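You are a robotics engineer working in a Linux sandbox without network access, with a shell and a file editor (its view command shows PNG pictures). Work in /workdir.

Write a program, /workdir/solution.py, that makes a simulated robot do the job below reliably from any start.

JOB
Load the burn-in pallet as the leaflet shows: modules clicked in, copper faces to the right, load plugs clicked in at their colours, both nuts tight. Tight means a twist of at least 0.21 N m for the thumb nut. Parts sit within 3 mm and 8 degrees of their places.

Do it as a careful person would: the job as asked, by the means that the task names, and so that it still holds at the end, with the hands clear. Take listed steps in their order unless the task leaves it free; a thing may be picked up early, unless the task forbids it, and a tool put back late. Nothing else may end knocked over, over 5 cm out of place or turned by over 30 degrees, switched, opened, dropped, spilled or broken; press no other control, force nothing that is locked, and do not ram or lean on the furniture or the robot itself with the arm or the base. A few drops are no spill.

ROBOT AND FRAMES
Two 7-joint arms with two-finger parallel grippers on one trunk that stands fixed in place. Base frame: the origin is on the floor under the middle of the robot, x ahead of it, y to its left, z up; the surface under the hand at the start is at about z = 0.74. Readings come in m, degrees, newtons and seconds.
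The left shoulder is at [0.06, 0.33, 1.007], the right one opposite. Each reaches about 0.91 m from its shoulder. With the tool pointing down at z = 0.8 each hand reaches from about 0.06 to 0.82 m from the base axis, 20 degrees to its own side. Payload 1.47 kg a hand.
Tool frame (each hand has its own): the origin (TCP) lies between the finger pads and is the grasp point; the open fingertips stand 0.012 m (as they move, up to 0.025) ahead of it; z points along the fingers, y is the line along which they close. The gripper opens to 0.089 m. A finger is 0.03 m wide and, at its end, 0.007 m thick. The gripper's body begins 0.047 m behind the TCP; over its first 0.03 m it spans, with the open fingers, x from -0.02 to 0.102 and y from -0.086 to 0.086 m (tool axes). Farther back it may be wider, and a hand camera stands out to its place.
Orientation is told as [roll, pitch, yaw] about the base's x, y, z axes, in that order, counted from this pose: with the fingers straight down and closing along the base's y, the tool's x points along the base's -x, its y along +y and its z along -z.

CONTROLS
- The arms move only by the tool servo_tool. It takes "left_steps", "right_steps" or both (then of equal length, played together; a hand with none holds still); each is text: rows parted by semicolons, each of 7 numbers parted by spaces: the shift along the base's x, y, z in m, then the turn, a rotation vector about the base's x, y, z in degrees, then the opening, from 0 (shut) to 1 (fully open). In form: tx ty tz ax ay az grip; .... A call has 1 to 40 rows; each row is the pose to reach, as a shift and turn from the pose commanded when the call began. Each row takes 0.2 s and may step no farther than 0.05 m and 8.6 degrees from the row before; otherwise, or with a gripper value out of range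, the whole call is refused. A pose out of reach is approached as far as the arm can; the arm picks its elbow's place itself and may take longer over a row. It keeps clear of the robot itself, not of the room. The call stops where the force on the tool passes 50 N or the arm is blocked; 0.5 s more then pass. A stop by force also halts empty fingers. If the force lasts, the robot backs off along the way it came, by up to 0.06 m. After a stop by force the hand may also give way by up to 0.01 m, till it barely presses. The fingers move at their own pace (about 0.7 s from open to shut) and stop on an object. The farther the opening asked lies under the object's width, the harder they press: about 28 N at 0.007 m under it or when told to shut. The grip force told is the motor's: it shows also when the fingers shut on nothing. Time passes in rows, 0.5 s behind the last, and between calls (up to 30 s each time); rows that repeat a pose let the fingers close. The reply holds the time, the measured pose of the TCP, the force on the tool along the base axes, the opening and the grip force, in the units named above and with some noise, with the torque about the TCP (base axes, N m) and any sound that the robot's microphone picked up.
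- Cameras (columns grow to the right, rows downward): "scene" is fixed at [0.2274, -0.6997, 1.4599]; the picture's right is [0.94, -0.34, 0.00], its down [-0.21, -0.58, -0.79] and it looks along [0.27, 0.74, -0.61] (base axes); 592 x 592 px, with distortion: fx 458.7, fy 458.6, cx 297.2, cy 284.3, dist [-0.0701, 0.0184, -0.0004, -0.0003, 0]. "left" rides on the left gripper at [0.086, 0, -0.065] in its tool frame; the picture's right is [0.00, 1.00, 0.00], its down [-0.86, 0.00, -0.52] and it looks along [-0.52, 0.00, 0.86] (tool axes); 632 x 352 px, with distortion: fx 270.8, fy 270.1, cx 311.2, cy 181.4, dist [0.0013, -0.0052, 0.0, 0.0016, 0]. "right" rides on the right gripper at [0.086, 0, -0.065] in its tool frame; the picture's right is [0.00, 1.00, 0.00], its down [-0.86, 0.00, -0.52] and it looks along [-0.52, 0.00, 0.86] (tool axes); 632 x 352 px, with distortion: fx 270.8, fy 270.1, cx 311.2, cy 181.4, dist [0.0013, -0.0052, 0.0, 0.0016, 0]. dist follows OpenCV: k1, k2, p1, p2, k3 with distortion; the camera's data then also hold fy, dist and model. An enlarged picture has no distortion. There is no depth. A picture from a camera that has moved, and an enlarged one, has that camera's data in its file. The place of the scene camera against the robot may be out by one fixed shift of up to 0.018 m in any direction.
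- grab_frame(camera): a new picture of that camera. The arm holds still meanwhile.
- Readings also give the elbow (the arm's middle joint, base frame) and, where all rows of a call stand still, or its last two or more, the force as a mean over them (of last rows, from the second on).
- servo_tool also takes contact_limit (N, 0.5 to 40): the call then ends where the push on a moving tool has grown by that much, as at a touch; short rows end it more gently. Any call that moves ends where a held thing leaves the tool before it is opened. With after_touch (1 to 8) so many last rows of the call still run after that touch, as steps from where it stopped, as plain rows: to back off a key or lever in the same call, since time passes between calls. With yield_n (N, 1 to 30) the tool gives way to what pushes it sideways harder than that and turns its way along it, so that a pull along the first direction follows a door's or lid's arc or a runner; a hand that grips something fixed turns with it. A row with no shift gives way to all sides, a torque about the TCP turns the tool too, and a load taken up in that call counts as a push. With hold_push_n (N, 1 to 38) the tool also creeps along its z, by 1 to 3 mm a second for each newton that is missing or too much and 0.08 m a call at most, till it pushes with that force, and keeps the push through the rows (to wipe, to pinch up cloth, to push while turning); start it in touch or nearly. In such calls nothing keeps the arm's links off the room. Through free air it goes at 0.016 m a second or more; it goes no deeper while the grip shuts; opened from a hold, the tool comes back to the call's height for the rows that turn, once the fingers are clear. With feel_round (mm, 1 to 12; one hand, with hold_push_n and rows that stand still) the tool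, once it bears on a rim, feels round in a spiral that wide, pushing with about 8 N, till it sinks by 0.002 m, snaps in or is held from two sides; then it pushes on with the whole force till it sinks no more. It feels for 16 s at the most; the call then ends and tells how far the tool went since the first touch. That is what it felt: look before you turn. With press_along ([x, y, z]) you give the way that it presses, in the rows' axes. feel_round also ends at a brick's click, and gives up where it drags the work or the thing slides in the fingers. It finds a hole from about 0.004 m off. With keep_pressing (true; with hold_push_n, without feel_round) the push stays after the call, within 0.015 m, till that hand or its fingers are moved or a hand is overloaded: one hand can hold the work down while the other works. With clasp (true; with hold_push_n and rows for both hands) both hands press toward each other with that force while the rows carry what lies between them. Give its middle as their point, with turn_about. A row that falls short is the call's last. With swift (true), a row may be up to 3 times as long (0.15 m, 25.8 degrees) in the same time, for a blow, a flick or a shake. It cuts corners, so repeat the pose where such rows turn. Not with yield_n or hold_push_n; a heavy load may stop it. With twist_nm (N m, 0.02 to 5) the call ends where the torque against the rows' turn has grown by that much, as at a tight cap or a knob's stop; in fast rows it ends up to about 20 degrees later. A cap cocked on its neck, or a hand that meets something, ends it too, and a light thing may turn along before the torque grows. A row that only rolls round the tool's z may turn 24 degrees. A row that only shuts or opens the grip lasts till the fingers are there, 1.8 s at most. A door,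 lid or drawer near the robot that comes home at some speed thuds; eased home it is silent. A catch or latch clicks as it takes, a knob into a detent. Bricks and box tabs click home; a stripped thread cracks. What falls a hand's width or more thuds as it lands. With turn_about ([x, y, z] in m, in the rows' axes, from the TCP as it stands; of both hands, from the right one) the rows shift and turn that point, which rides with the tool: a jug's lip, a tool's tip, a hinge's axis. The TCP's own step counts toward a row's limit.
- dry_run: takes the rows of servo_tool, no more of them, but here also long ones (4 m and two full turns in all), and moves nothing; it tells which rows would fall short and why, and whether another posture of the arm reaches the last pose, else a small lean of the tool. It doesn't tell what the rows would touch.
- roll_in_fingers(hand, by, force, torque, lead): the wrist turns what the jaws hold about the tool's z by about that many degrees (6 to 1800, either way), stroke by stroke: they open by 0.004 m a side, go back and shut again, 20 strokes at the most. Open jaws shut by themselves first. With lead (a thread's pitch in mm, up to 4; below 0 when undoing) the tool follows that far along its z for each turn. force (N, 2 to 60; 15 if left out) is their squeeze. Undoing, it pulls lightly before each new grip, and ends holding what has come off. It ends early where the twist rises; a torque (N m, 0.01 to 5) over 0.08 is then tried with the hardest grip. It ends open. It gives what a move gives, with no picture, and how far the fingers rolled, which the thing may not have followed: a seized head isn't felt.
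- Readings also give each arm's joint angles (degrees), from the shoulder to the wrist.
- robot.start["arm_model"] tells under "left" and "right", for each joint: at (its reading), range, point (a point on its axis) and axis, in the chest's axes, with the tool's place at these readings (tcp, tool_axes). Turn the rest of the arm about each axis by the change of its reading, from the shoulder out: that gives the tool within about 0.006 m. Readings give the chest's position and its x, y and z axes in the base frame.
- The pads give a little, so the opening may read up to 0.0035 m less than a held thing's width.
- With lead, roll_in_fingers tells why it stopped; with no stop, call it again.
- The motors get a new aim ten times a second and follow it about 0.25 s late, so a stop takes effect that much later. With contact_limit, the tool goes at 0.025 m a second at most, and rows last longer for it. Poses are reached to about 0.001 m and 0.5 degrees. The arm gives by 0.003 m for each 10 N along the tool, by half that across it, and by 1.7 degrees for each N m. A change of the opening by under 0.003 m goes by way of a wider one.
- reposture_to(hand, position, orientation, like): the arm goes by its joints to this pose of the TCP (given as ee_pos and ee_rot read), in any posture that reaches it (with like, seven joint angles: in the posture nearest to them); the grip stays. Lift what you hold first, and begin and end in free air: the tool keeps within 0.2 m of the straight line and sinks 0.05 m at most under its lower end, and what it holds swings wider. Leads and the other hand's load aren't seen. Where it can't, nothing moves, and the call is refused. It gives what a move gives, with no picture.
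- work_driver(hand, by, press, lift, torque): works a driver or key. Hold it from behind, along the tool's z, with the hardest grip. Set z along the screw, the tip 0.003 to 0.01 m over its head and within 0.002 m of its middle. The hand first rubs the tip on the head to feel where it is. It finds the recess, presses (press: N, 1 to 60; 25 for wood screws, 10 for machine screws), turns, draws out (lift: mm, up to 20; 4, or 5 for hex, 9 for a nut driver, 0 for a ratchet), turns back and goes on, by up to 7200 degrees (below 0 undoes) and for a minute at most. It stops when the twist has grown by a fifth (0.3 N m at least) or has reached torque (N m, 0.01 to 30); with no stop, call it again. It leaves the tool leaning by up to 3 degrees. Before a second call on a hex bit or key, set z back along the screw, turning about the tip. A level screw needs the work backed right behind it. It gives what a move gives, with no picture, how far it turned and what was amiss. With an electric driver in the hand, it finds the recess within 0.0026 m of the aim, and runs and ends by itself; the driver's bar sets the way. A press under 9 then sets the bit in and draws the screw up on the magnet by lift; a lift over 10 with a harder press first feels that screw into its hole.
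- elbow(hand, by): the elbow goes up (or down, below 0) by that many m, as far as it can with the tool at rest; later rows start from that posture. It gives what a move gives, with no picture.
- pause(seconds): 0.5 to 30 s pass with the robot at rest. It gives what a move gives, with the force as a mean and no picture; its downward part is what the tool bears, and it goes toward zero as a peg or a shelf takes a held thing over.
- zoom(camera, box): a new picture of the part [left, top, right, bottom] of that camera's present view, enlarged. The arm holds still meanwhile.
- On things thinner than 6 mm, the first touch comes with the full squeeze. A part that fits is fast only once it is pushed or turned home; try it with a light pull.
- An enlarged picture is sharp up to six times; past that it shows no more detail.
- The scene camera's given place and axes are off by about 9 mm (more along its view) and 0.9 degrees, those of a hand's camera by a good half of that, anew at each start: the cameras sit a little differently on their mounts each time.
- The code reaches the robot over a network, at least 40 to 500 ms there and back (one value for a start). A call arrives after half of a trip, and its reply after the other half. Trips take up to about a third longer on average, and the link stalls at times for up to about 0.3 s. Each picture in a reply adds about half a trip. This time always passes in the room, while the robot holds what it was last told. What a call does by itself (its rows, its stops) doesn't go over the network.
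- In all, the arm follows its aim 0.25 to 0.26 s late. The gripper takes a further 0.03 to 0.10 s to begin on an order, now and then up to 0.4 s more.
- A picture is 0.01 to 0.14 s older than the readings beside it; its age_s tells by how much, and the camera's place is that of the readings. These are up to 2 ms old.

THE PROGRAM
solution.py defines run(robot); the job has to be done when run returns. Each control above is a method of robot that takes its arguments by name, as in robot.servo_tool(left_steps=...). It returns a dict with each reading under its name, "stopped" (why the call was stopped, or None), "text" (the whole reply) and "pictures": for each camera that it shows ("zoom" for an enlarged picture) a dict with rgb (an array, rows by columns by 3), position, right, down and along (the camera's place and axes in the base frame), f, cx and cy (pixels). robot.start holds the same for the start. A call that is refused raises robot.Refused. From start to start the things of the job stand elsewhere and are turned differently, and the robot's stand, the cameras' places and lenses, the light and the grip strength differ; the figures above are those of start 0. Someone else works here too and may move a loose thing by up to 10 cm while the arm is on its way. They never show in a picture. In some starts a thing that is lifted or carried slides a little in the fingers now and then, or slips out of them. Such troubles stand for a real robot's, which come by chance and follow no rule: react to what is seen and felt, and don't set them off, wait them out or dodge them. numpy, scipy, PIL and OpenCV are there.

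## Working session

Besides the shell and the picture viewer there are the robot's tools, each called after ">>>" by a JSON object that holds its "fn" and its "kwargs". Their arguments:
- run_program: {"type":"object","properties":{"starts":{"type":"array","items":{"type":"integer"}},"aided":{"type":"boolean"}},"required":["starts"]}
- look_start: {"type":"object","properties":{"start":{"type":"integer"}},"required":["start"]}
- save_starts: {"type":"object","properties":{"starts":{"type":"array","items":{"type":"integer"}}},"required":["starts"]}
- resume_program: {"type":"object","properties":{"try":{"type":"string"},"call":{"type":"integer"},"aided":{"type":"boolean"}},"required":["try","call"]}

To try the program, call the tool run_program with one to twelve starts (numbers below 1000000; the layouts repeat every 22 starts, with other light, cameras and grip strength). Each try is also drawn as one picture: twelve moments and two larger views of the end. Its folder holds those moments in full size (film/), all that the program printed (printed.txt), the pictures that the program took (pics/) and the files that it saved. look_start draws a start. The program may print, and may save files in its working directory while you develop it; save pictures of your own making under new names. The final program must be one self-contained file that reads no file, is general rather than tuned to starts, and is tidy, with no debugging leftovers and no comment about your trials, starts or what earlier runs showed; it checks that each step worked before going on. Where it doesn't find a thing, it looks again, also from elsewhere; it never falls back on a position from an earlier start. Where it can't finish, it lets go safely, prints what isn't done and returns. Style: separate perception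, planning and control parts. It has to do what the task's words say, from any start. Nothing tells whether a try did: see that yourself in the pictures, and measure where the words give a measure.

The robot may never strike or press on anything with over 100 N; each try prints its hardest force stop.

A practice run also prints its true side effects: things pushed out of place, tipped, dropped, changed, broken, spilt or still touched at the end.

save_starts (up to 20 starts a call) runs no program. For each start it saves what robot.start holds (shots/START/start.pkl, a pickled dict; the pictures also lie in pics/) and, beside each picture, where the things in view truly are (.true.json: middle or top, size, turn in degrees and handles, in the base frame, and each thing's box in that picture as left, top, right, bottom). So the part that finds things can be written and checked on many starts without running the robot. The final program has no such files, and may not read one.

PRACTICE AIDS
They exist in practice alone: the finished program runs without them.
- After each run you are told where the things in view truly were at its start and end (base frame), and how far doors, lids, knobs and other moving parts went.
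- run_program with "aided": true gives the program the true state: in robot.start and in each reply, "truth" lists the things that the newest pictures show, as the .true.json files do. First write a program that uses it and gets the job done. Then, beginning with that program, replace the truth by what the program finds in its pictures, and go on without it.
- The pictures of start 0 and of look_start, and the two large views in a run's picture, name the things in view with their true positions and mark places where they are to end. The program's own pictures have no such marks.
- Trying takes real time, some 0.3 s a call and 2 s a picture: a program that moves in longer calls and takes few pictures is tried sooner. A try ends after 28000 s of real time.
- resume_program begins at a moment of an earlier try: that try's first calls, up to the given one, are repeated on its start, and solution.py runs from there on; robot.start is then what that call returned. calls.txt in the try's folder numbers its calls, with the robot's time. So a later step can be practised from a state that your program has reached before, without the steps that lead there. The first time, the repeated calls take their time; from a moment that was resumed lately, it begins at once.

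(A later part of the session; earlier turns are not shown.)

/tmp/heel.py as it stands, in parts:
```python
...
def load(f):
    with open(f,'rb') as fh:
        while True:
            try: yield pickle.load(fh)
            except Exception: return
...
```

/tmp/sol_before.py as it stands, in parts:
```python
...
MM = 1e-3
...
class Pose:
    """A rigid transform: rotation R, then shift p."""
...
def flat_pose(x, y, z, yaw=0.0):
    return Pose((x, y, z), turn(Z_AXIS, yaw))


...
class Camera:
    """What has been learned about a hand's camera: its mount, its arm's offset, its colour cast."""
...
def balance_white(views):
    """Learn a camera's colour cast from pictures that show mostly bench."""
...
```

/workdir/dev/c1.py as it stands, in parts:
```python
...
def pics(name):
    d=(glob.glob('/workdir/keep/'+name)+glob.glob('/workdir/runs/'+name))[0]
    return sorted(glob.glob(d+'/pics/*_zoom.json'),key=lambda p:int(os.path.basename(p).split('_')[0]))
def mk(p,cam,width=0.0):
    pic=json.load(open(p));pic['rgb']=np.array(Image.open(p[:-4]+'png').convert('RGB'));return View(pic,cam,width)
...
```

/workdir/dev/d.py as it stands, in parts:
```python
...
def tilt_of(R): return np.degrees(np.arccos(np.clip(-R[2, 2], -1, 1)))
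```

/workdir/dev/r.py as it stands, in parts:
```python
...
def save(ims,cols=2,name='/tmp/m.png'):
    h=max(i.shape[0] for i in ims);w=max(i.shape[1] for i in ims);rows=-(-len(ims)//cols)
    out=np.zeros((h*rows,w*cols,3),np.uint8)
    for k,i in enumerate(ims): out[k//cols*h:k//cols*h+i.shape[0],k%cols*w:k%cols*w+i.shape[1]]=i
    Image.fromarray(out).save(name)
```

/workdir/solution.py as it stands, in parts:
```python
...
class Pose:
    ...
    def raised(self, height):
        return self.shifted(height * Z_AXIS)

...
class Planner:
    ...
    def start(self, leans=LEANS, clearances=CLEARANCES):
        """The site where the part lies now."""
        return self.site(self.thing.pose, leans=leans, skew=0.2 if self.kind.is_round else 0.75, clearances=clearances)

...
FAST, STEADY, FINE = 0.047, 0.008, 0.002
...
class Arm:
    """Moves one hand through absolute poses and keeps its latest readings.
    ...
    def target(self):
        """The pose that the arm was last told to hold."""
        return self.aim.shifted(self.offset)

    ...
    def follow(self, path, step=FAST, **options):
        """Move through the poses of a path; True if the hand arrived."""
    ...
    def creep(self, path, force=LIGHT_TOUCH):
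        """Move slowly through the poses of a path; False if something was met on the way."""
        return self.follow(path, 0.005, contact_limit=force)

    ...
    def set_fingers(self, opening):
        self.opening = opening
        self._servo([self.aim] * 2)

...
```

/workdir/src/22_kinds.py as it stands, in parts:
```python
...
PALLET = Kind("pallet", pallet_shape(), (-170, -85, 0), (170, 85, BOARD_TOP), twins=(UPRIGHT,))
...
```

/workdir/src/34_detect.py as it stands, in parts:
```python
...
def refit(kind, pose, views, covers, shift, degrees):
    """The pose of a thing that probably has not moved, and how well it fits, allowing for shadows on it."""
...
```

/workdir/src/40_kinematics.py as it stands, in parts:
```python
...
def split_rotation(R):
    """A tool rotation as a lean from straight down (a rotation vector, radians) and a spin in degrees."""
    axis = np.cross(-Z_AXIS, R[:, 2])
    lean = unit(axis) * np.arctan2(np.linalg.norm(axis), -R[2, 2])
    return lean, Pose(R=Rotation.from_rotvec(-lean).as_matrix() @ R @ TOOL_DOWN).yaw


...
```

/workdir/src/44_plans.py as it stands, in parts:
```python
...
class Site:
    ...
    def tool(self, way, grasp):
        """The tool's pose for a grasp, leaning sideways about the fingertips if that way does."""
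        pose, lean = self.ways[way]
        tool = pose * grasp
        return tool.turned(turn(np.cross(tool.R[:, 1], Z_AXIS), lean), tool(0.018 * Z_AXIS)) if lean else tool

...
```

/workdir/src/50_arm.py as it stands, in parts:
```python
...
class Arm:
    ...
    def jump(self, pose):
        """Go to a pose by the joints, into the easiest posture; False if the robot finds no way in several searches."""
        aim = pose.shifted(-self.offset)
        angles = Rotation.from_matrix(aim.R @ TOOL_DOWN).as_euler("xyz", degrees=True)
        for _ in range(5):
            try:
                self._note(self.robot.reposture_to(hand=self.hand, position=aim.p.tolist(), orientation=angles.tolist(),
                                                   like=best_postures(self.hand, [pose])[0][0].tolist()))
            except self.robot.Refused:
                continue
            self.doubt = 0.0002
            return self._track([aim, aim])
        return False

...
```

View /tmp/sheet.png

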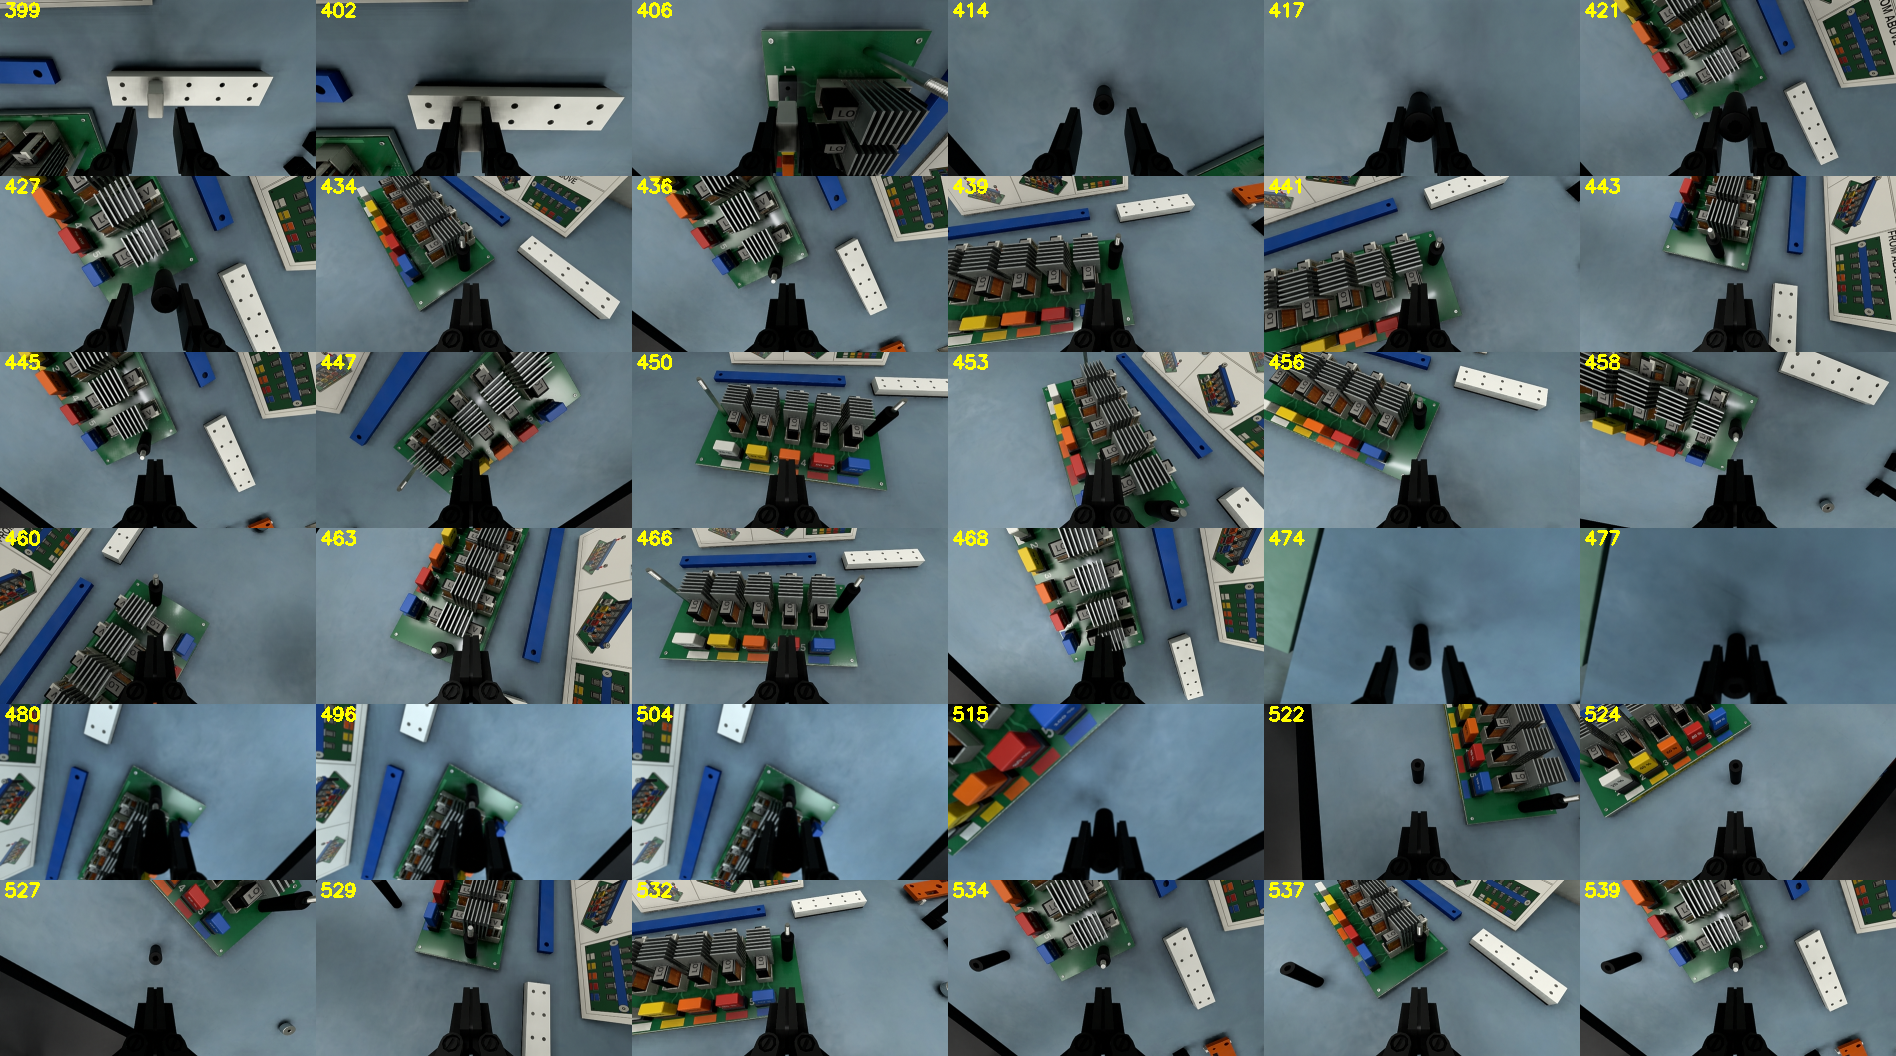

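```bash
cd /workdir/dev && cat > c4.py <<'EOF'
from c1 import *
from r import save
np.set_printoptions(precision=1,suppress=True)
name='036_start22006'
cams={'right':Camera(Pose(np.array([0.4446,3.4214,5.3413])*MM,Rotation.from_rotvec(np.radians([0.1866,0.3537,-0.0575])).as_matrix())),'left':Camera(Pose(np.array([0.911,-4.2892,8.0207])*MM,Rotation.from_rotvec(np.radians([0.1247,-0.1316,0.2239])).as_matrix()))}
fs=pics(name)
balance_white([mk(p,cams['left']) for p in fs[:6]]);balance_white([mk(p,cams['right']) for p in fs[6:12]])
num={int(os.path.basename(p).split('_')[0]):p for p in fs}
zs=[l.split() for l in open('/workdir/keep/%s/calls.txt'%name) if 'zoom' in l]
P0=flat_pose(.583,-.0198,.7398,-90);P1=flat_pose(.571,-.031,.7398,-97)
ims=[]
for n,h,w in ((414,'left',.032),(417,'left',.016),(421,'left',.016),(427,'left',.032),(434,'right',0),(436,'right',0)):
    j=json.load(open(num[n]));h=j.get('camera',h) if j.get('camera') in cams else h
    v=mk(num[n],cams[h],w)
    r=[refit(PALLET,P,[v],(),.012,4) for P in (P0,P1)]
    print(n,zs[fs.index(num[n])],{k:j[k] for k in j if k not in('position','right','down','along','f','cx','cy')},'tool',v.tool.p*1e3,'tilt',tilt_of(v.tool.R).round(),split_rotation(v.tool.R)[1].round(),[(q.p*1e3,round(q.yaw,1),round(s,2)) for q,s in r])
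    im=cv2.resize(v.rgb,None,fx=1.5,fy=1.5);ims.append(np.uint8(255*(im/255)**.55))
save(ims)
EOF
OMP_NUM_THREADS=1 python3 -u c4.py; cat /tmp/c3.txt | tail -n +9; cat ../src/38_held.py ../src/23_fittings.py; sed -n '/def confirm/,/def update/p' ../src/36_bench.py
```

```text
414 ['365', '858.5', 's', 'zoom'] {'age_s': 0.035} tool [438.5 330.1 851.2] tilt 20.0 -120.0 [(array([583. ,  -7.9, 739.8]), np.float64(-90.1), np.float64(0.96)), (array([583. , -21.8, 739.8]), np.float64(-94.5), np.float64(0.22))]
417 ['368', '863.6', 's', 'zoom'] {'age_s': 0.017} tool [438.9 330.1 802.5] tilt 20.0 -120.0 [(array([583. , -19.8, 739.8]), np.float64(-90.0), np.float64(0.0)), (array([571. , -31. , 739.8]), np.float64(-97.0), np.float64(0.0))]
421 ['371', '869.6', 's', 'zoom'] {'age_s': 0.015} tool [ 599.4 -182.6  928.6] tilt 20.0 -120.0 [(array([584.3, -12.5, 739.8]), np.float64(-89.9), np.float64(0.22)), (array([581.5, -39.1, 739.8]), np.float64(-92.9), np.float64(0.16))]
427 ['377', '900.6', 's', 'zoom'] {'age_s': 0.019} tool [ 591.6 -175.4  884.2] tilt 21.0 -120.0 [(array([586.6, -14. , 739.8]), np.float64(-91.0), np.float64(0.22)), (array([582.2, -19.4, 739.8]), np.float64(-95.4), np.float64(0.14))]
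434 ['383', '915.5', 's', 'zoom'] {'age_s': 0.027} tool [ 517.  -264.1  887. ] tilt 55.0 -134.0 [(array([572.6, -21.9, 739.8]), np.float64(-90.8), np.float64(0.21)), (array([571.5, -30.4, 739.8]), np.float64(-97.3), np.float64(0.41))]
436 ['385', '918.5', 's', 'zoom'] {'age_s': 0.024} tool [ 602.  -180.9  934.9] tilt 10.0 -124.0 [(array([573.2, -29. , 739.8]), np.float64(-94.6), np.float64(0.17)), (array([571.2, -30.4, 739.8]), np.float64(-97.2), np.float64(0.39))]
029_start8802 | guess off 3 | right 0.82 off 2.0 6s | left 0.84 off 0.0 3s
# =============================================================================
# Perception: parts in the fingers
# =============================================================================

PAD_MIDDLE = 0.014 * Z_AXIS
CLEAR_GAIN = 0.12


def squared_by_pads(planned, actual):
    """A part's pose in the tool frame once the pads have shut on it: centred and square between them."""
    error = actual * planned.inverse()
    slide = (error(PAD_MIDDLE) - PAD_MIDDLE) * (1, 0, 1)
    return planned.turned(turn(Y_AXIS, rotation_vector(error.R)[1]), PAD_MIDDLE).shifted(slide)


def learn_looks(kind, held, view):
    """A shape made of the edges that a view shows on a part in the fingers: its outline, print and all."""
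    pixels = np.argwhere(view.edge_pixels & ~view.fingers)
    eye = (view.tool * held).inverse() * view.pose
    rays = unit(np.insert((pixels[:, ::-1] - view.centre) / view.f, 2, 1.0, axis=1)) @ eye.R.T
    depths = np.minimum(*(first_hits(eye.p, rays, kind.shape.solids + [[-more], [more]]) + 2 * more for more in (0.0, 1.4 * MM)))
    keep = np.flatnonzero(depths < 0.2)
    keep = keep[::1 + len(keep) // 400]
    angles = np.angle(edge_directions(view.smooth)[tuple(pixels[keep].T)]) / 2
    across = np.column_stack([np.sin(angles), np.cos(angles), 0 * angles]) @ eye.R.T
    looks = Shape(1.0)
    looks.trace((eye.p + rays[keep] * depths[keep, None]) / MM, np.cross(across, eye.R[:, 2]), across, -rays[keep])
    return looks.finish()


def pose_in_fingers(looks, held, view):
    """A part's pose in the tool frame, which stays as it was unless the view clearly shows that it has slid.

    Between the pads a part can only slide, most likely downward, and swing about the line along which they close.
    """
    tool, before = view.tool, view.tool * held
    closing = tool.R[:, 1]
    sideways = unit(np.cross(closing, Z_AXIS))
    axes = np.column_stack([sideways, closing, np.cross(sideways, closing)])
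    unmoved = fit_shape(looks, before, [view], slack((0.0002, 0, 0.0002), (0, 0.2, 0), axes), (1, 0.7))
    to_beat = edge_support(looks, unmoved, [view]) + CLEAR_GAIN
    if to_beat > 0.85 or len(looks.edges) < 30:
        return held
    directions, samples = ndimage.gaussian_filter(edge_directions(view.smooth), 1.0), []
    slides = np.array(list(grid(range(-9, 10), [0], range(-14, 7)))) * MM
    for swing in range(-20, 21, 2):
        pose = before.turned(turn(closing, swing), tool(PAD_MIDDLE))
        points, tangents = pose(looks.edges[::2, :3]) + (slides @ axes.T)[:, None], looks.edges[::2, 3:6] @ pose.R.T
        odds = 0.012 * np.abs(slides[:, 0]) / MM + 0.004 * np.abs(slides[:, 2]) / MM + 0.02 * abs(swing)
        scores = view.edge_agreement(directions, points, tangents).mean(axis=1) - odds
        samples.append((scores.max(), swing, odds[scores.argmax()], pose.shifted(axes @ slides[scores.argmax()])))
    for *_, odds, pose in sorted(samples)[-4:]:
        pose = fit_shape(looks, pose, [view], slack((0.0003, 0, 0.001), (0, 0.1, 0), axes), (1, 0.7))
        merit = edge_support(looks, pose, [view]) - odds
        if merit > to_beat:
            held, to_beat = tool.inverse() * pose, merit
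    return held


@dataclass(frozen=True)
class Fitting:
    """How a kind of part goes in: its seats (mm, on the pallet), the way from the first touch to the
    seat (mm), the most that the tool may be tilted, the push (N), whether it clicks, and how far it is
    then screwed down (mm)."""
    xs: tuple
    y: float
    z: float
    entry: float
    tilt: float
    push: float
    clicks: bool = False
    thread: float = 0.0

    @property
    def locks(self):
        return self.clicks or self.thread > 0

    def seat(self, x):
        return Pose(np.array([x, self.y, self.z]) * MM)


FITTINGS = {
    MODULE: Fitting(SLOT_X, ROW_Y, 18, entry=16, tilt=30, push=20, clicks=True),
    SINK: Fitting(SLOT_X, ROW_Y, 26, entry=34, tilt=30, push=8),
    PLUG: Fitting(SLOT_X, SOCKET_Y, 30, entry=14, tilt=66, push=12, clicks=True),
    SLEEVE: Fitting(STUD_X, ROW_Y, 14, entry=92, tilt=30, push=8),
    BAR: Fitting((0,), ROW_Y, 80, entry=26, tilt=12, push=8),
    NUT: Fitting(STUD_X, ROW_Y, 100.3, entry=6, tilt=0, push=6, thread=8.3),
}
THREAD_PITCH = 1.25
    def confirm(self, thing, views, shift=0.004, degrees=4.0):
        """Refit a thing to the views; False if they show that it is no longer there."""
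        pose, match = refit(thing.kind, thing.pose, views, self.covers(thing), shift, degrees)
        if match > DOUBTFUL:
            self.put(thing, right_way_round(thing.kind, pose, views, self.covers(thing)))
        return match > DOUBTFUL

    def follow_pallet(self, views):
        """Refit the pallet, as far as the views show it; False if they show that it has gone."""
        pallet, covers = self.pallet, self.covers(self.pallet)
        if sum(scan.count for scan in scan_edges(PALLET.shape, pallet.pose, views, MM, covers)) < 60:
            return True
        pose = fit_shape(PALLET.shape, pallet.pose, views, slack((0.001, 0.001, 0), (0, 0, 0.2)), covers=covers)
        if edge_support(PALLET.shape, pose, views, covers) < PALLET_IN_PLACE:
            return self.confirm(pallet, views, 0.01, 4.0)
        self.put(pallet, pose)
        return True

    def find_pallet(self, views):
        """Find the pallet after it has been moved; False if the views do not show it."""
        before = self.pallet.pose
        self.put(self.pallet, min(guess_pallet(views, self.floor), key=lambda pose: pose.gap(before)[1]))
        if not self.confirm(self.pallet, views, 0.016, 4.0):
            self.put(self.pallet, before)
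            return False
        return True

    def update(self, views, low, high):
```

View /tmp/m.png

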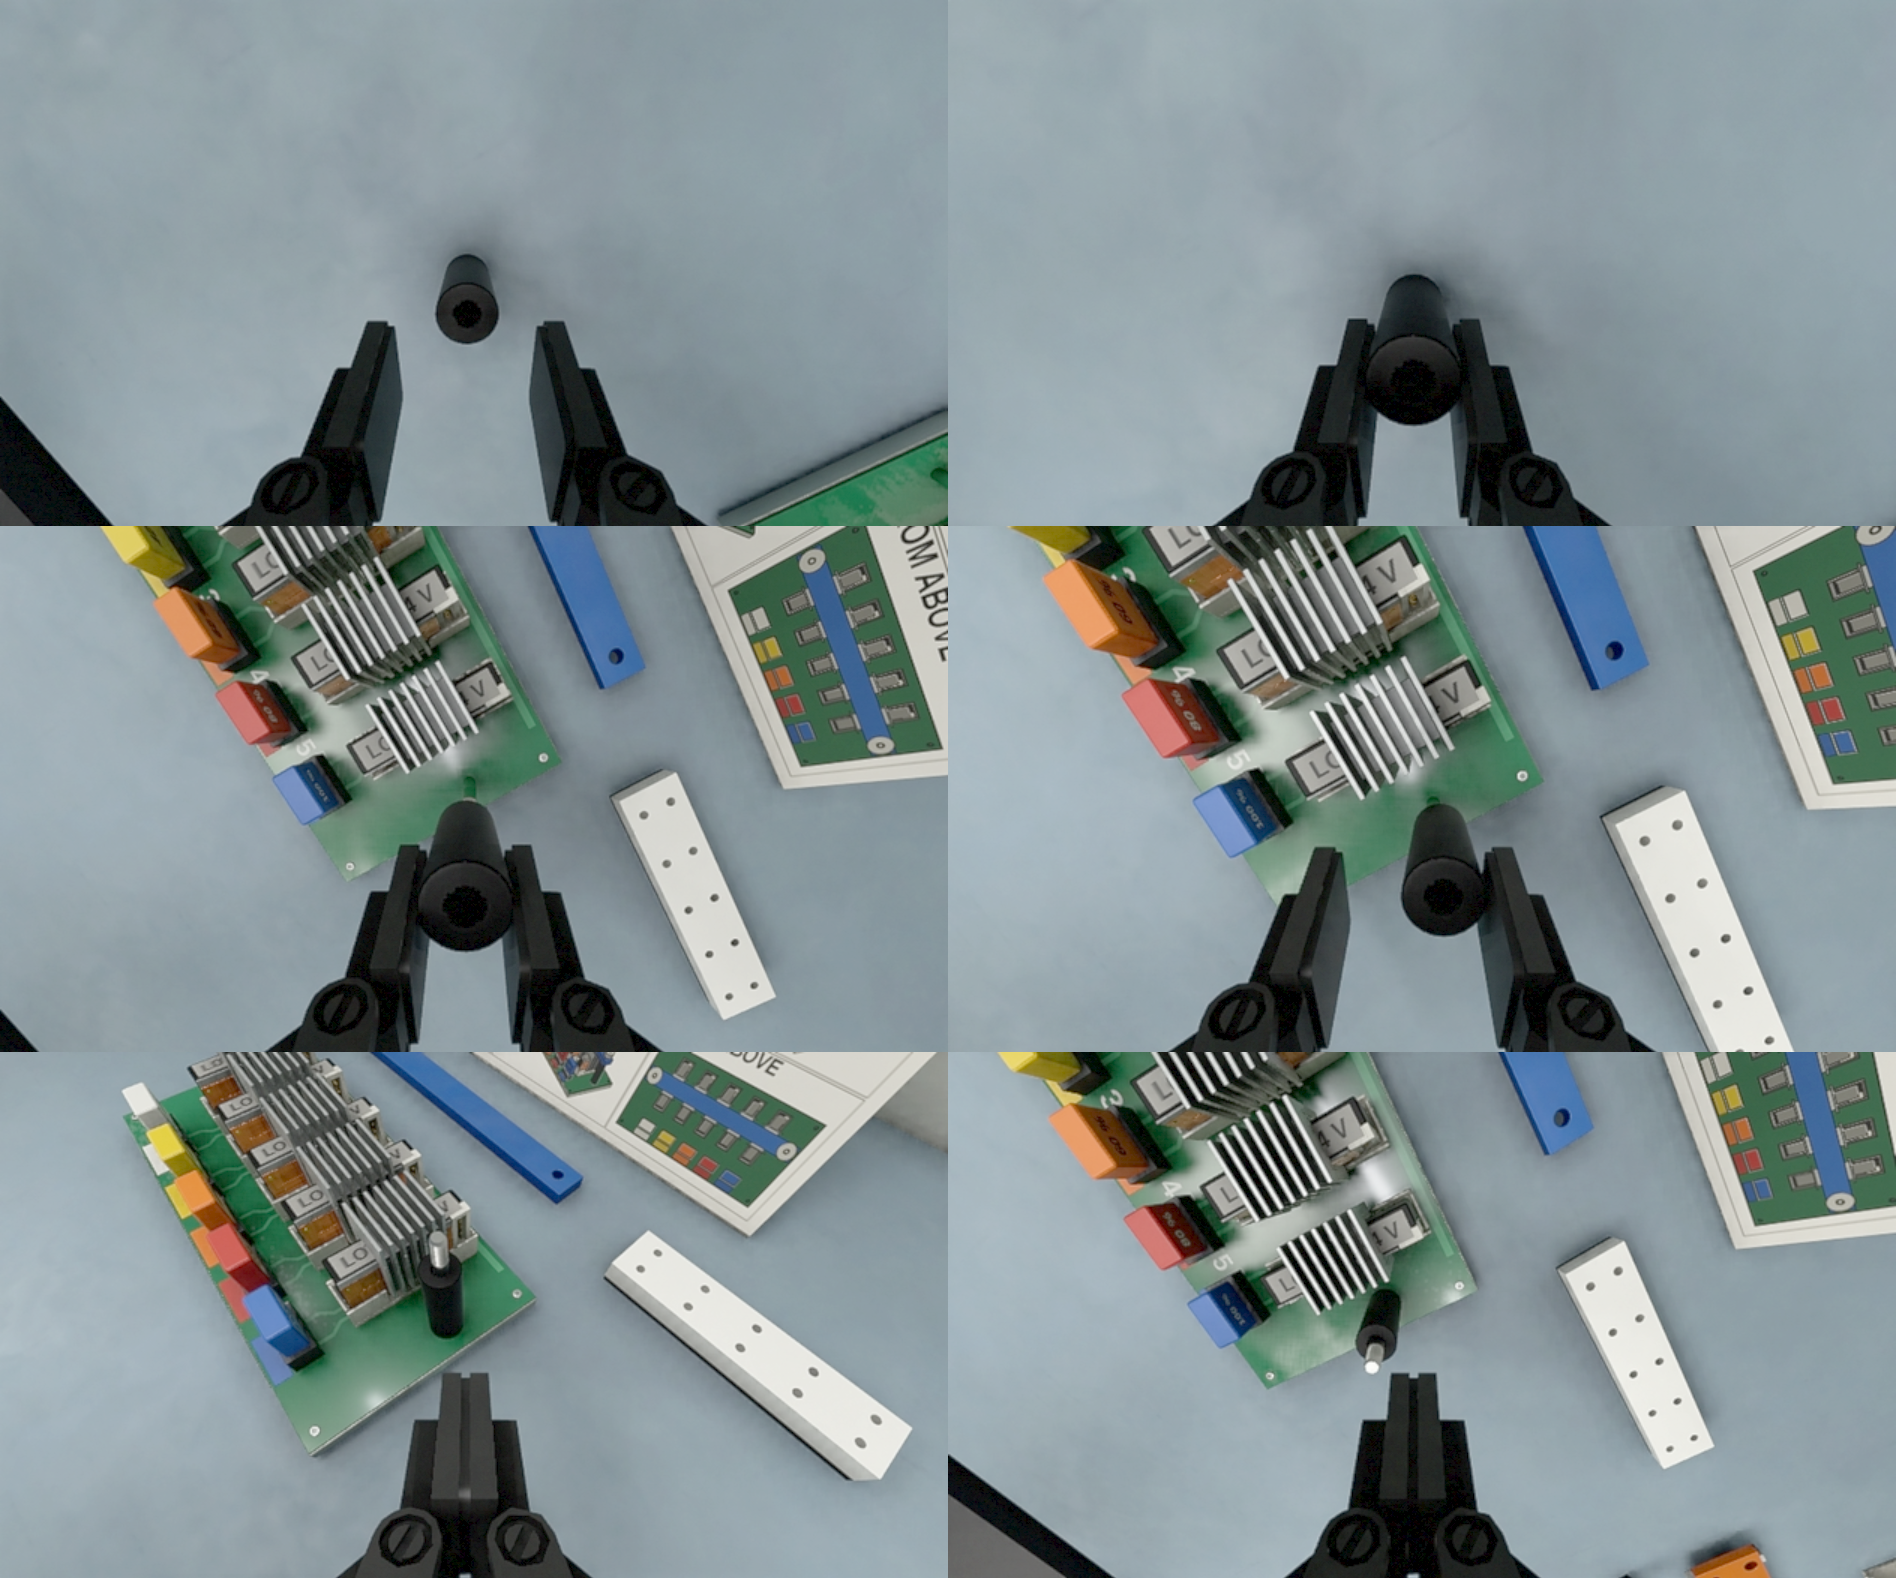

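```bash
cd /workdir/dev && sed -i "s/(414,'left',.032),(417,'left',.016),(421,'left',.016),(427,'left',.032)/(406,'right',.032),(406,'left',.016),(421,'right',.016),(427,'right',.032)/" c4.py && OMP_NUM_THREADS=1 python3 -u c4.py | sed 's/np.float64//g'; sed -n '368,384p' ../keep/036_start22006/calls.txt; tail -n +10 /tmp/c3.txt; sed -n '150,260p' harness.py; cat build.py
```

```text
406 ['357', '839.8', 's', 'zoom'] {'age_s': 0.021} tool [524.6  85.6 834.4] tilt 0.0 -90.0 [(array([583.2, -19.4, 739.8]), (-90.0), (0.35)), (array([576.4, -29.8, 739.8]), (-93.0), (0.19))]
406 ['357', '839.8', 's', 'zoom'] {'age_s': 0.021} tool [524.6  85.6 834.4] tilt 0.0 -90.0 [(array([580.4, -13.4, 739.8]), (-91.0), (0.25)), (array([569.8, -40. , 739.8]), (-96.1), (0.16))]
421 ['371', '869.6', 's', 'zoom'] {'age_s': 0.015} tool [ 599.4 -182.6  928.6] tilt 20.0 -120.0 [(array([582.9, -19.2, 739.8]), (-90.1), (0.35)), (array([580.9, -19.2, 739.8]), (-92.5), (0.21))]
427 ['377', '900.6', 's', 'zoom'] {'age_s': 0.019} tool [ 591.6 -175.4  884.2] tilt 21.0 -120.0 [(array([582. , -20.1, 739.8]), (-90.6), (0.33)), (array([582.4, -20.8, 739.8]), (-94.5), (0.23))]
434 ['383', '915.5', 's', 'zoom'] {'age_s': 0.027} tool [ 517.  -264.1  887. ] tilt 55.0 -134.0 [(array([572.6, -21.9, 739.8]), (-90.8), (0.21)), (array([571.5, -30.4, 739.8]), (-97.3), (0.41))]
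436 ['385', '918.5', 's', 'zoom'] {'age_s': 0.024} tool [ 602.  -180.9  934.9] tilt 10.0 -124.0 [(array([573.2, -29. , 739.8]), (-94.6), (0.17)), (array([571.2, -30.4, 739.8]), (-97.2), (0.39))]
368 863.6 s zoom
369 865.3 s servo_tool
370 869.4 s servo_tool
371 869.6 s zoom
372 873.2 s servo_tool
373 894.9 s servo_tool
374 895.8 s servo_tool
375 897.5 s servo_tool
376 900.4 s servo_tool
377 900.6 s zoom
378 903.0 s servo_tool
379 907.7 s servo_tool
380 909.3 s reposture_to
381 914.2 s servo_tool
382 915.4 s servo_tool
383 915.5 s zoom
384 918.4 s servo_tool
029_start8802 | guess off 8 | right 0.82 off 2.0 6s | left 0.44 off 6.3 5s BAD
029_start9903 | guess off 9 | right 0.80 off 0.9 4s | left 0.85 off 0.0 2s
029_start9903 | guess off 15 | right 0.81 off 0.9 3s | left 0.82 off 0.0 2s
    _trace(spy, Handler, 'look_at_load', load_spy)
    _trace(spy, G, 'squared_by_pads', lambda r, planned, actual: 'actual %s kept %s' % (_d(planned, actual), _d(planned, r)))
    _trace(spy, Handler, 'insert', lambda r, h, tool, f: '%s off %s clicks %d' % (_f(r), (h.bench.pallet.pose.R.T @ (h.arm.pose.p - tool.p)) * 1e3, h.arm.clicks))
    add = Bench.add
    def add_spy(B, found, views, caution):
        found = list(found); add(B, found, views, caution)
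        if found: spy.log('  = add: lacking', [(k.name, len(B.lacking(k))) for k in (RACK, *PARTS) if B.lacking(k)], ' '.join('%s:%.2f%s' % (t.kind.name[-4:], m, '*' * (t in B.things)) for m, t in sorted(found, key=lambda e: -e[0]) if m > .3))
    Bench.add = add_spy
    last = {}
    settle, follow = G['refit'], Bench.follow_pallet
    def settle_spy(*a, **kw):
        last['fit'] = settle(*a, **kw); last['from'] = a[1]; return last['fit']
    G['refit'] = settle_spy
    told = lambda r, B, t, v, *a: '%s %s views %d match %.2f %s %s' % (t, r, len(v), last['fit'][1], _d(last['from'], last['fit'][0], t.kind.middle), truth_of(t.kind, last['fit'][0]))
    _trace(spy, Bench, 'confirm', told); _trace(spy, Bench, 'shows', told)
    def follow_spy(B, views):
        before = B.pallet.pose; r = follow(B, views); c = B.covers(B.pallet)
        spy.log('  = follow_pallet', r, _d(before, B.pallet.pose), 'sup %.2f n %d' % (edge_support(PALLET.shape, B.pallet.pose, views, c), sum(s.count for s in scan_edges(PALLET.shape, B.pallet.pose, views, MM, c))))
        return r
    Bench.follow_pallet = follow_spy
    advance, do = Job.advance, Job.do
    def advance_spy(job, kind):
        spy.log('== ADVANCE', kind.name, 'call', spy.n, 't %.0f real %.0f cpu %.0f' % (spy.t, _time.time() - spy.t0, _time.process_time()))
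        _pickle.dump(_state(job), open('state_%d.pkl' % spy.n, 'wb'))
        DEV['count'] = DEV.get('count', 0) + 1
        if kind.name == DEV.get('until') or DEV['count'] > DEV.get('most', 999) or spy.t > DEV.get('cap', 2600): raise Stuck('dev stop')
        if DEV.get('odd') and job.bench.empty_seats(kind): _odd_setup(job, kind, spy)
        B = job.bench
        if DEV.get('nudge') and len(B.empty_seats(kind)) in (1, 4) and DEV.get('ntag') != (kind.name, len(B.empty_seats(kind))):
            things = B.loose(kind, next_seat(B, kind)[1])
            if things:
                DEV['ntag'] = (kind.name, len(B.empty_seats(kind)))
                job.handler.nudge(min(things, key=lambda t: np.linalg.norm(t.middle - B.pallet.middle)))
        return advance(job, kind)
    Job.advance = advance_spy
    load_all = Job.load_all
    Job.load_all = lambda job, kind: load_all(job, kind) if kind.name in DEV.get('only', kind.name) else None
    if DEV.get('fresh'):
        spy.start = dict(robot.start, **{k: v for k, v in robot.pause(seconds=0.5).items() if k != 'pictures'})
        survey = Scout.survey
        def survey_fresh(self):
            survey(self); B = self.bench
            B.things.append(Thing(MODULE, B.pallet.pose * FITTINGS[MODULE].seat(104), holder=B.pallet)); self.mover.arms['left'].clicks = 1
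            spy.job.doubts.append(np.array([.62, -.07, .8]))
        Scout.survey = survey_fresh
    elif robot.start['time_s'] > 0:
        Scout.survey = lambda self: None
        def do_resumed(job):
            _restore(job, _pickle.load(open('/workdir/runs/%s/state_%d.pkl' % (DEV['try'], DEV['call']), 'rb')))
            replies = open('/workdir/runs/%s/replies.pkl' % DEV['try'], 'rb')
            while True:
                n, name, kw, r = _pickle.load(replies)
                if name != 'zoom':
                    for a in job.mover.arms.values(): a.reply = r
                if n >= DEV['call']: break
            jump, Arm.jump = Arm.jump, lambda *a: setattr(Arm, 'jump', jump) if a[0].hand == 'right' else None
            do(job)
        Job.do = do_resumed
        if 'left_ee_pos' not in robot.start: spy.start = dict(robot.start, **{h + k: v for h in SHOULDER for k, v in (('_ee_pos', [0, 0, 0]), ('_ee_rot', [0, 0, 0]))})
    def loud(name):
        fn = getattr(Job, name)
        def stage(job):
            spy.job = job
            try: return fn(job)
            except (Stuck, Mishap): raise
            except Exception:
                spy.log(_tb.format_exc()); print('CRASH', _tb.format_exc()[-600:]); raise
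        setattr(Job, name, stage)
    loud('do'); loud('finish')
    proof = Handler.prove_tight
    def proof_spy(h):
        spy.torque = True
        if DEV.get('unscrew') and len(spy.job.tight) == 0 and not DEV.get('did'):
            DEV['did'] = 1; a = h.arm; spy.log('== BREAKAWAY before proof'); a.set_fingers(0.0)
            for k in range(10): a._servo([a.aim.turned(turn(Z_AXIS, 0.25 if k < 6 else 3))] * 2)
            a.aim = a.reading; spy.log('== TIGHTEN')
            for k in range(24): a._servo([a.aim.turned(turn(Z_AXIS, -1.0 if a._read('ft_torque')[2] < .3 else -.15))] * 2)
            a.aim = a.reading
        r = proof(h); spy.torque = False
        return r
    Handler.prove_tight = proof_spy
    try: _real_run(spy)
    except Exception:
        spy.log(_tb.format_exc()); print('CRASH', _tb.format_exc()[-600:])
    import resource; spy.log('== MEM', resource.getrusage(resource.RUSAGE_SELF).ru_maxrss // 1024)
    spy.log('== END t %.0f real %.0f cpu %.0f' % (spy.t, _time.time() - spy.t0, _time.process_time()))
"""build.py [final | key=value ...]: joins the source parts into solution.py (with the harness unless final)."""
import glob,sys
text='\n\n'.join(open(f).read().rstrip()+'\n' for f in sorted(glob.glob('/workdir/src/*.py')))
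if sys.argv[1:]!=['final']:
    dev={k:int(v) if v.isdigit() else v for k,v in (a.split('=') for a in sys.argv[1:])}
    text="import os; os.environ['OPENBLAS_NUM_THREADS']='1'\n"+text+'\nDEV=%r\n'%dev+open('/workdir/dev/harness.py').read()
open('/workdir/solution.py','w').write(text); print(text.count('\n'),'lines')
```

```bash
cd /workdir && python3 dev/build.py final && cat >> solution.py <<'EOF'


def run(robot):
    def tell(tag, r):
        more = [l[:400] for l in r['text'].split('\n') if not l.startswith(('left_', 'right_', 'chest', 'time_s', 'left joints', 'right joints', 'stops so far', 'truth'))]
        print(tag, r.get('time_s'), r.get('right_ee_pos'), r.get('right_ee_rot'), r.get('right_force'), r.get('right_joint angles'), r.get('right_elbow'), more)
    tell('start', robot.start)
    print({k: [j['range'] for j in v['joints']] if 'joints' in v else v for k, v in robot.start.get('arm_model', {}).items() if k == 'right'})
    arm = Arm(robot, 'right'); arm.opening = 0.0
    top = arm.target
    rows = "; ".join(f"0 0 {-z} 0 0 0 0" for z in (0.04, 0.08, 0.1, 0.06, 0.02, 0))
    r = robot.dry_run(right_steps=rows); print({k: v for k, v in r.items() if k not in ('pictures', 'truth')})
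    arm.creep([top.raised(-0.102)]); tell('down', arm.reply)
    rows = "; ".join(f"0 0 {0.008 * k} 0 0 0 0" for k in range(1, 10))
    r = robot.dry_run(right_steps=rows); print({k: v for k, v in r.items() if k not in ('pictures', 'truth')})
    arm.set_fingers(0.032); tell('open', arm.reply)
    arm.follow([arm.target.raised(0.07)] * 2, STEADY); tell('up', arm.reply)
EOF
```

```text
3029 lines
```

>>> {"fn": "resume_program", "kwargs": {"try": "036_start22006", "call": 370, "aided": true}}

```text
start 22006: the program ran to its end; ended at 876 s after 5 calls; force stops 0; side effects: none; picture: runs/037_start22006/film.png
truly, at the start (base frame, m): burn-in pallet middle [0.583, -0.02, 0.793], turned -90.0 degrees; locking bar middle [0.734, 0.003, 0.746], turned -92.0 degrees; heat sink middle [0.406, 0.018, 0.767], turned 20.0 degrees; heat sink middle [0.362, -0.324, 0.767], turned -74.0 degrees; heat sink middle [0.34, -0.089, 0.767], turned -153.0 degrees; heat sink middle [0.442, -0.135, 0.767], turned -15.0 degrees; heat sink middle [0.785, -0.343, 0.767], turned -144.0 degrees; long sleeve middle [0.633, 0.439, 0.773], turned -142.0 degrees; long sleeve middle [0.446, 0.342, 0.773], turned 0.0 degrees; power module middle [0.439, 0.174, 0.761], turned 138.0 degrees; power module middle [0.57, 0.294, 0.761], turned -165.0 degrees; power module middle [0.354, 0.249, 0.761], turned -167.0 degrees; power module middle [0.553, 0.198, 0.761], turned -83.0 degrees; power module middle [0.682, 0.251, 0.761], turned -61.0 degrees; white load plug middle [0.705, -0.283, 0.768], turned -2.0 degrees; yellow load plug middle [0.478, -0.395, 0.748], turned -177.0 degrees
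truly, at the end (base frame, m): burn-in pallet middle [0.583, -0.02, 0.793], turned -90.0 degrees; locking bar middle [0.734, 0.003, 0.746], turned -92.0 degrees; heat sink middle [0.609, 0.032, 0.793], turned -90.0 degrees; heat sink middle [0.607, -0.072, 0.793], turned 90.0 degrees; heat sink middle [0.608, -0.02, 0.793], turned 90.0 degrees; heat sink middle [0.609, 0.084, 0.793], turned -90.0 degrees; heat sink middle [0.609, -0.124, 0.793], turned -90.0 degrees; long sleeve middle [0.633, 0.439, 0.773], turned -142.0 degrees; long sleeve middle [0.608, -0.17, 0.787], turned 0.0 degrees; power module middle [0.608, 0.084, 0.779], turned -90.0 degrees; power module middle [0.608, 0.032, 0.779], turned -90.0 degrees; power module middle [0.608, -0.071, 0.779], turned -90.0 degrees; power module middle [0.608, -0.124, 0.779], turned -91.0 degrees; power module middle [0.608, -0.02, 0.779], turned -90.0 degrees; white load plug middle [0.525, 0.084, 0.777], turned 90.0 degrees; yellow load plug middle [0.525, 0.032, 0.777], turned 90.0 degrees
start 869.4 [0.5992, -0.1832, 0.9281] [-0.2, 20.0, -120.1] [-0.9, -0.2, -0.4] [-22.3, 12.9, 35.0, 115.2, 11.6, 41.5, -56.7] [0.17, -0.3435, 1.2839] []
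{'right': {'at': [61.65, -28.66, -23.23, 117.83, -10.92, 88.83, -138.76], 'range': [[-175.0, 175.0], [-116.0, 118.0], [-175.0, 175.0], [-3.0, 181.0], [-175.0, 175.0], [-95.0, 178.0], [-175.0, 175.0]], 'point': [[0.06, -0.33, 0.0], [0.06, -0.33, 0.0], [-0.0067, -0.4537, 0.2571], [0.0316, -0.4262, 0.2802], [0.2999, -0.2105, 0.3495], [0.2999, -0.2105, 0.3495], [0.3571, -0.1604, 0.2525]], 'axis': [[0.0, 0.0, 1.0], [-0.8801, 0.4748, 0.0], [-0.2277, -0.4221, 0.8775], [-0.6444, 0.7409, 0.1891], [0.7519, 0.659, -0.0199], [-0.6592, 0.752, -0.0003], [0.0006, 0.0001, -1.0]], 'slides': [False, False, False, False, False, False, False], 'tcp': [0.3572, -0.1604, 0.1027], 'tool_axes': [[-1.0, 0.0001, -0.0006], [0.0001, 1.0, 0.0001], [0.0006, 0.0001, -1.0]]}}
{'stopped': None, 'text': 'every row is in reach', 'every row is in reach': ''}
down 872.2 [0.6, -0.1825, 0.8904] [-0.2, 20.0, -120.1] [0.1, -0.9, 1.4] [-21.0, 16.7, 34.0, 117.5, 10.0, 35.7, -56.6] [0.1886, -0.3476, 1.2757] ["stopped in row 10 (right hand): the force on the tool changed by as much as was asked; the commanded pose now lies on the row's line, as far along as the tool got"]
{'stopped': None, 'text': 'every row is in reach', 'every row is in reach': ''}
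open 873.7 [0.5995, -0.1832, 0.8904] [-0.2, 20.0, -120.1] [-0.3, 0.5, -0.2] [-21.2, 16.6, 34.1, 117.7, 10.2, 35.8, -56.8] [0.1886, -0.3476, 1.2757] []
up 876.4 [0.6, -0.1815, 0.9607] [-0.2, 20.0, -120.1] [0.9, 0.2, 0.1] [-22.2, 10.5, 34.7, 112.3, 12.5, 46.5, -56.2] [0.1604, -0.338, 1.2875] []
```

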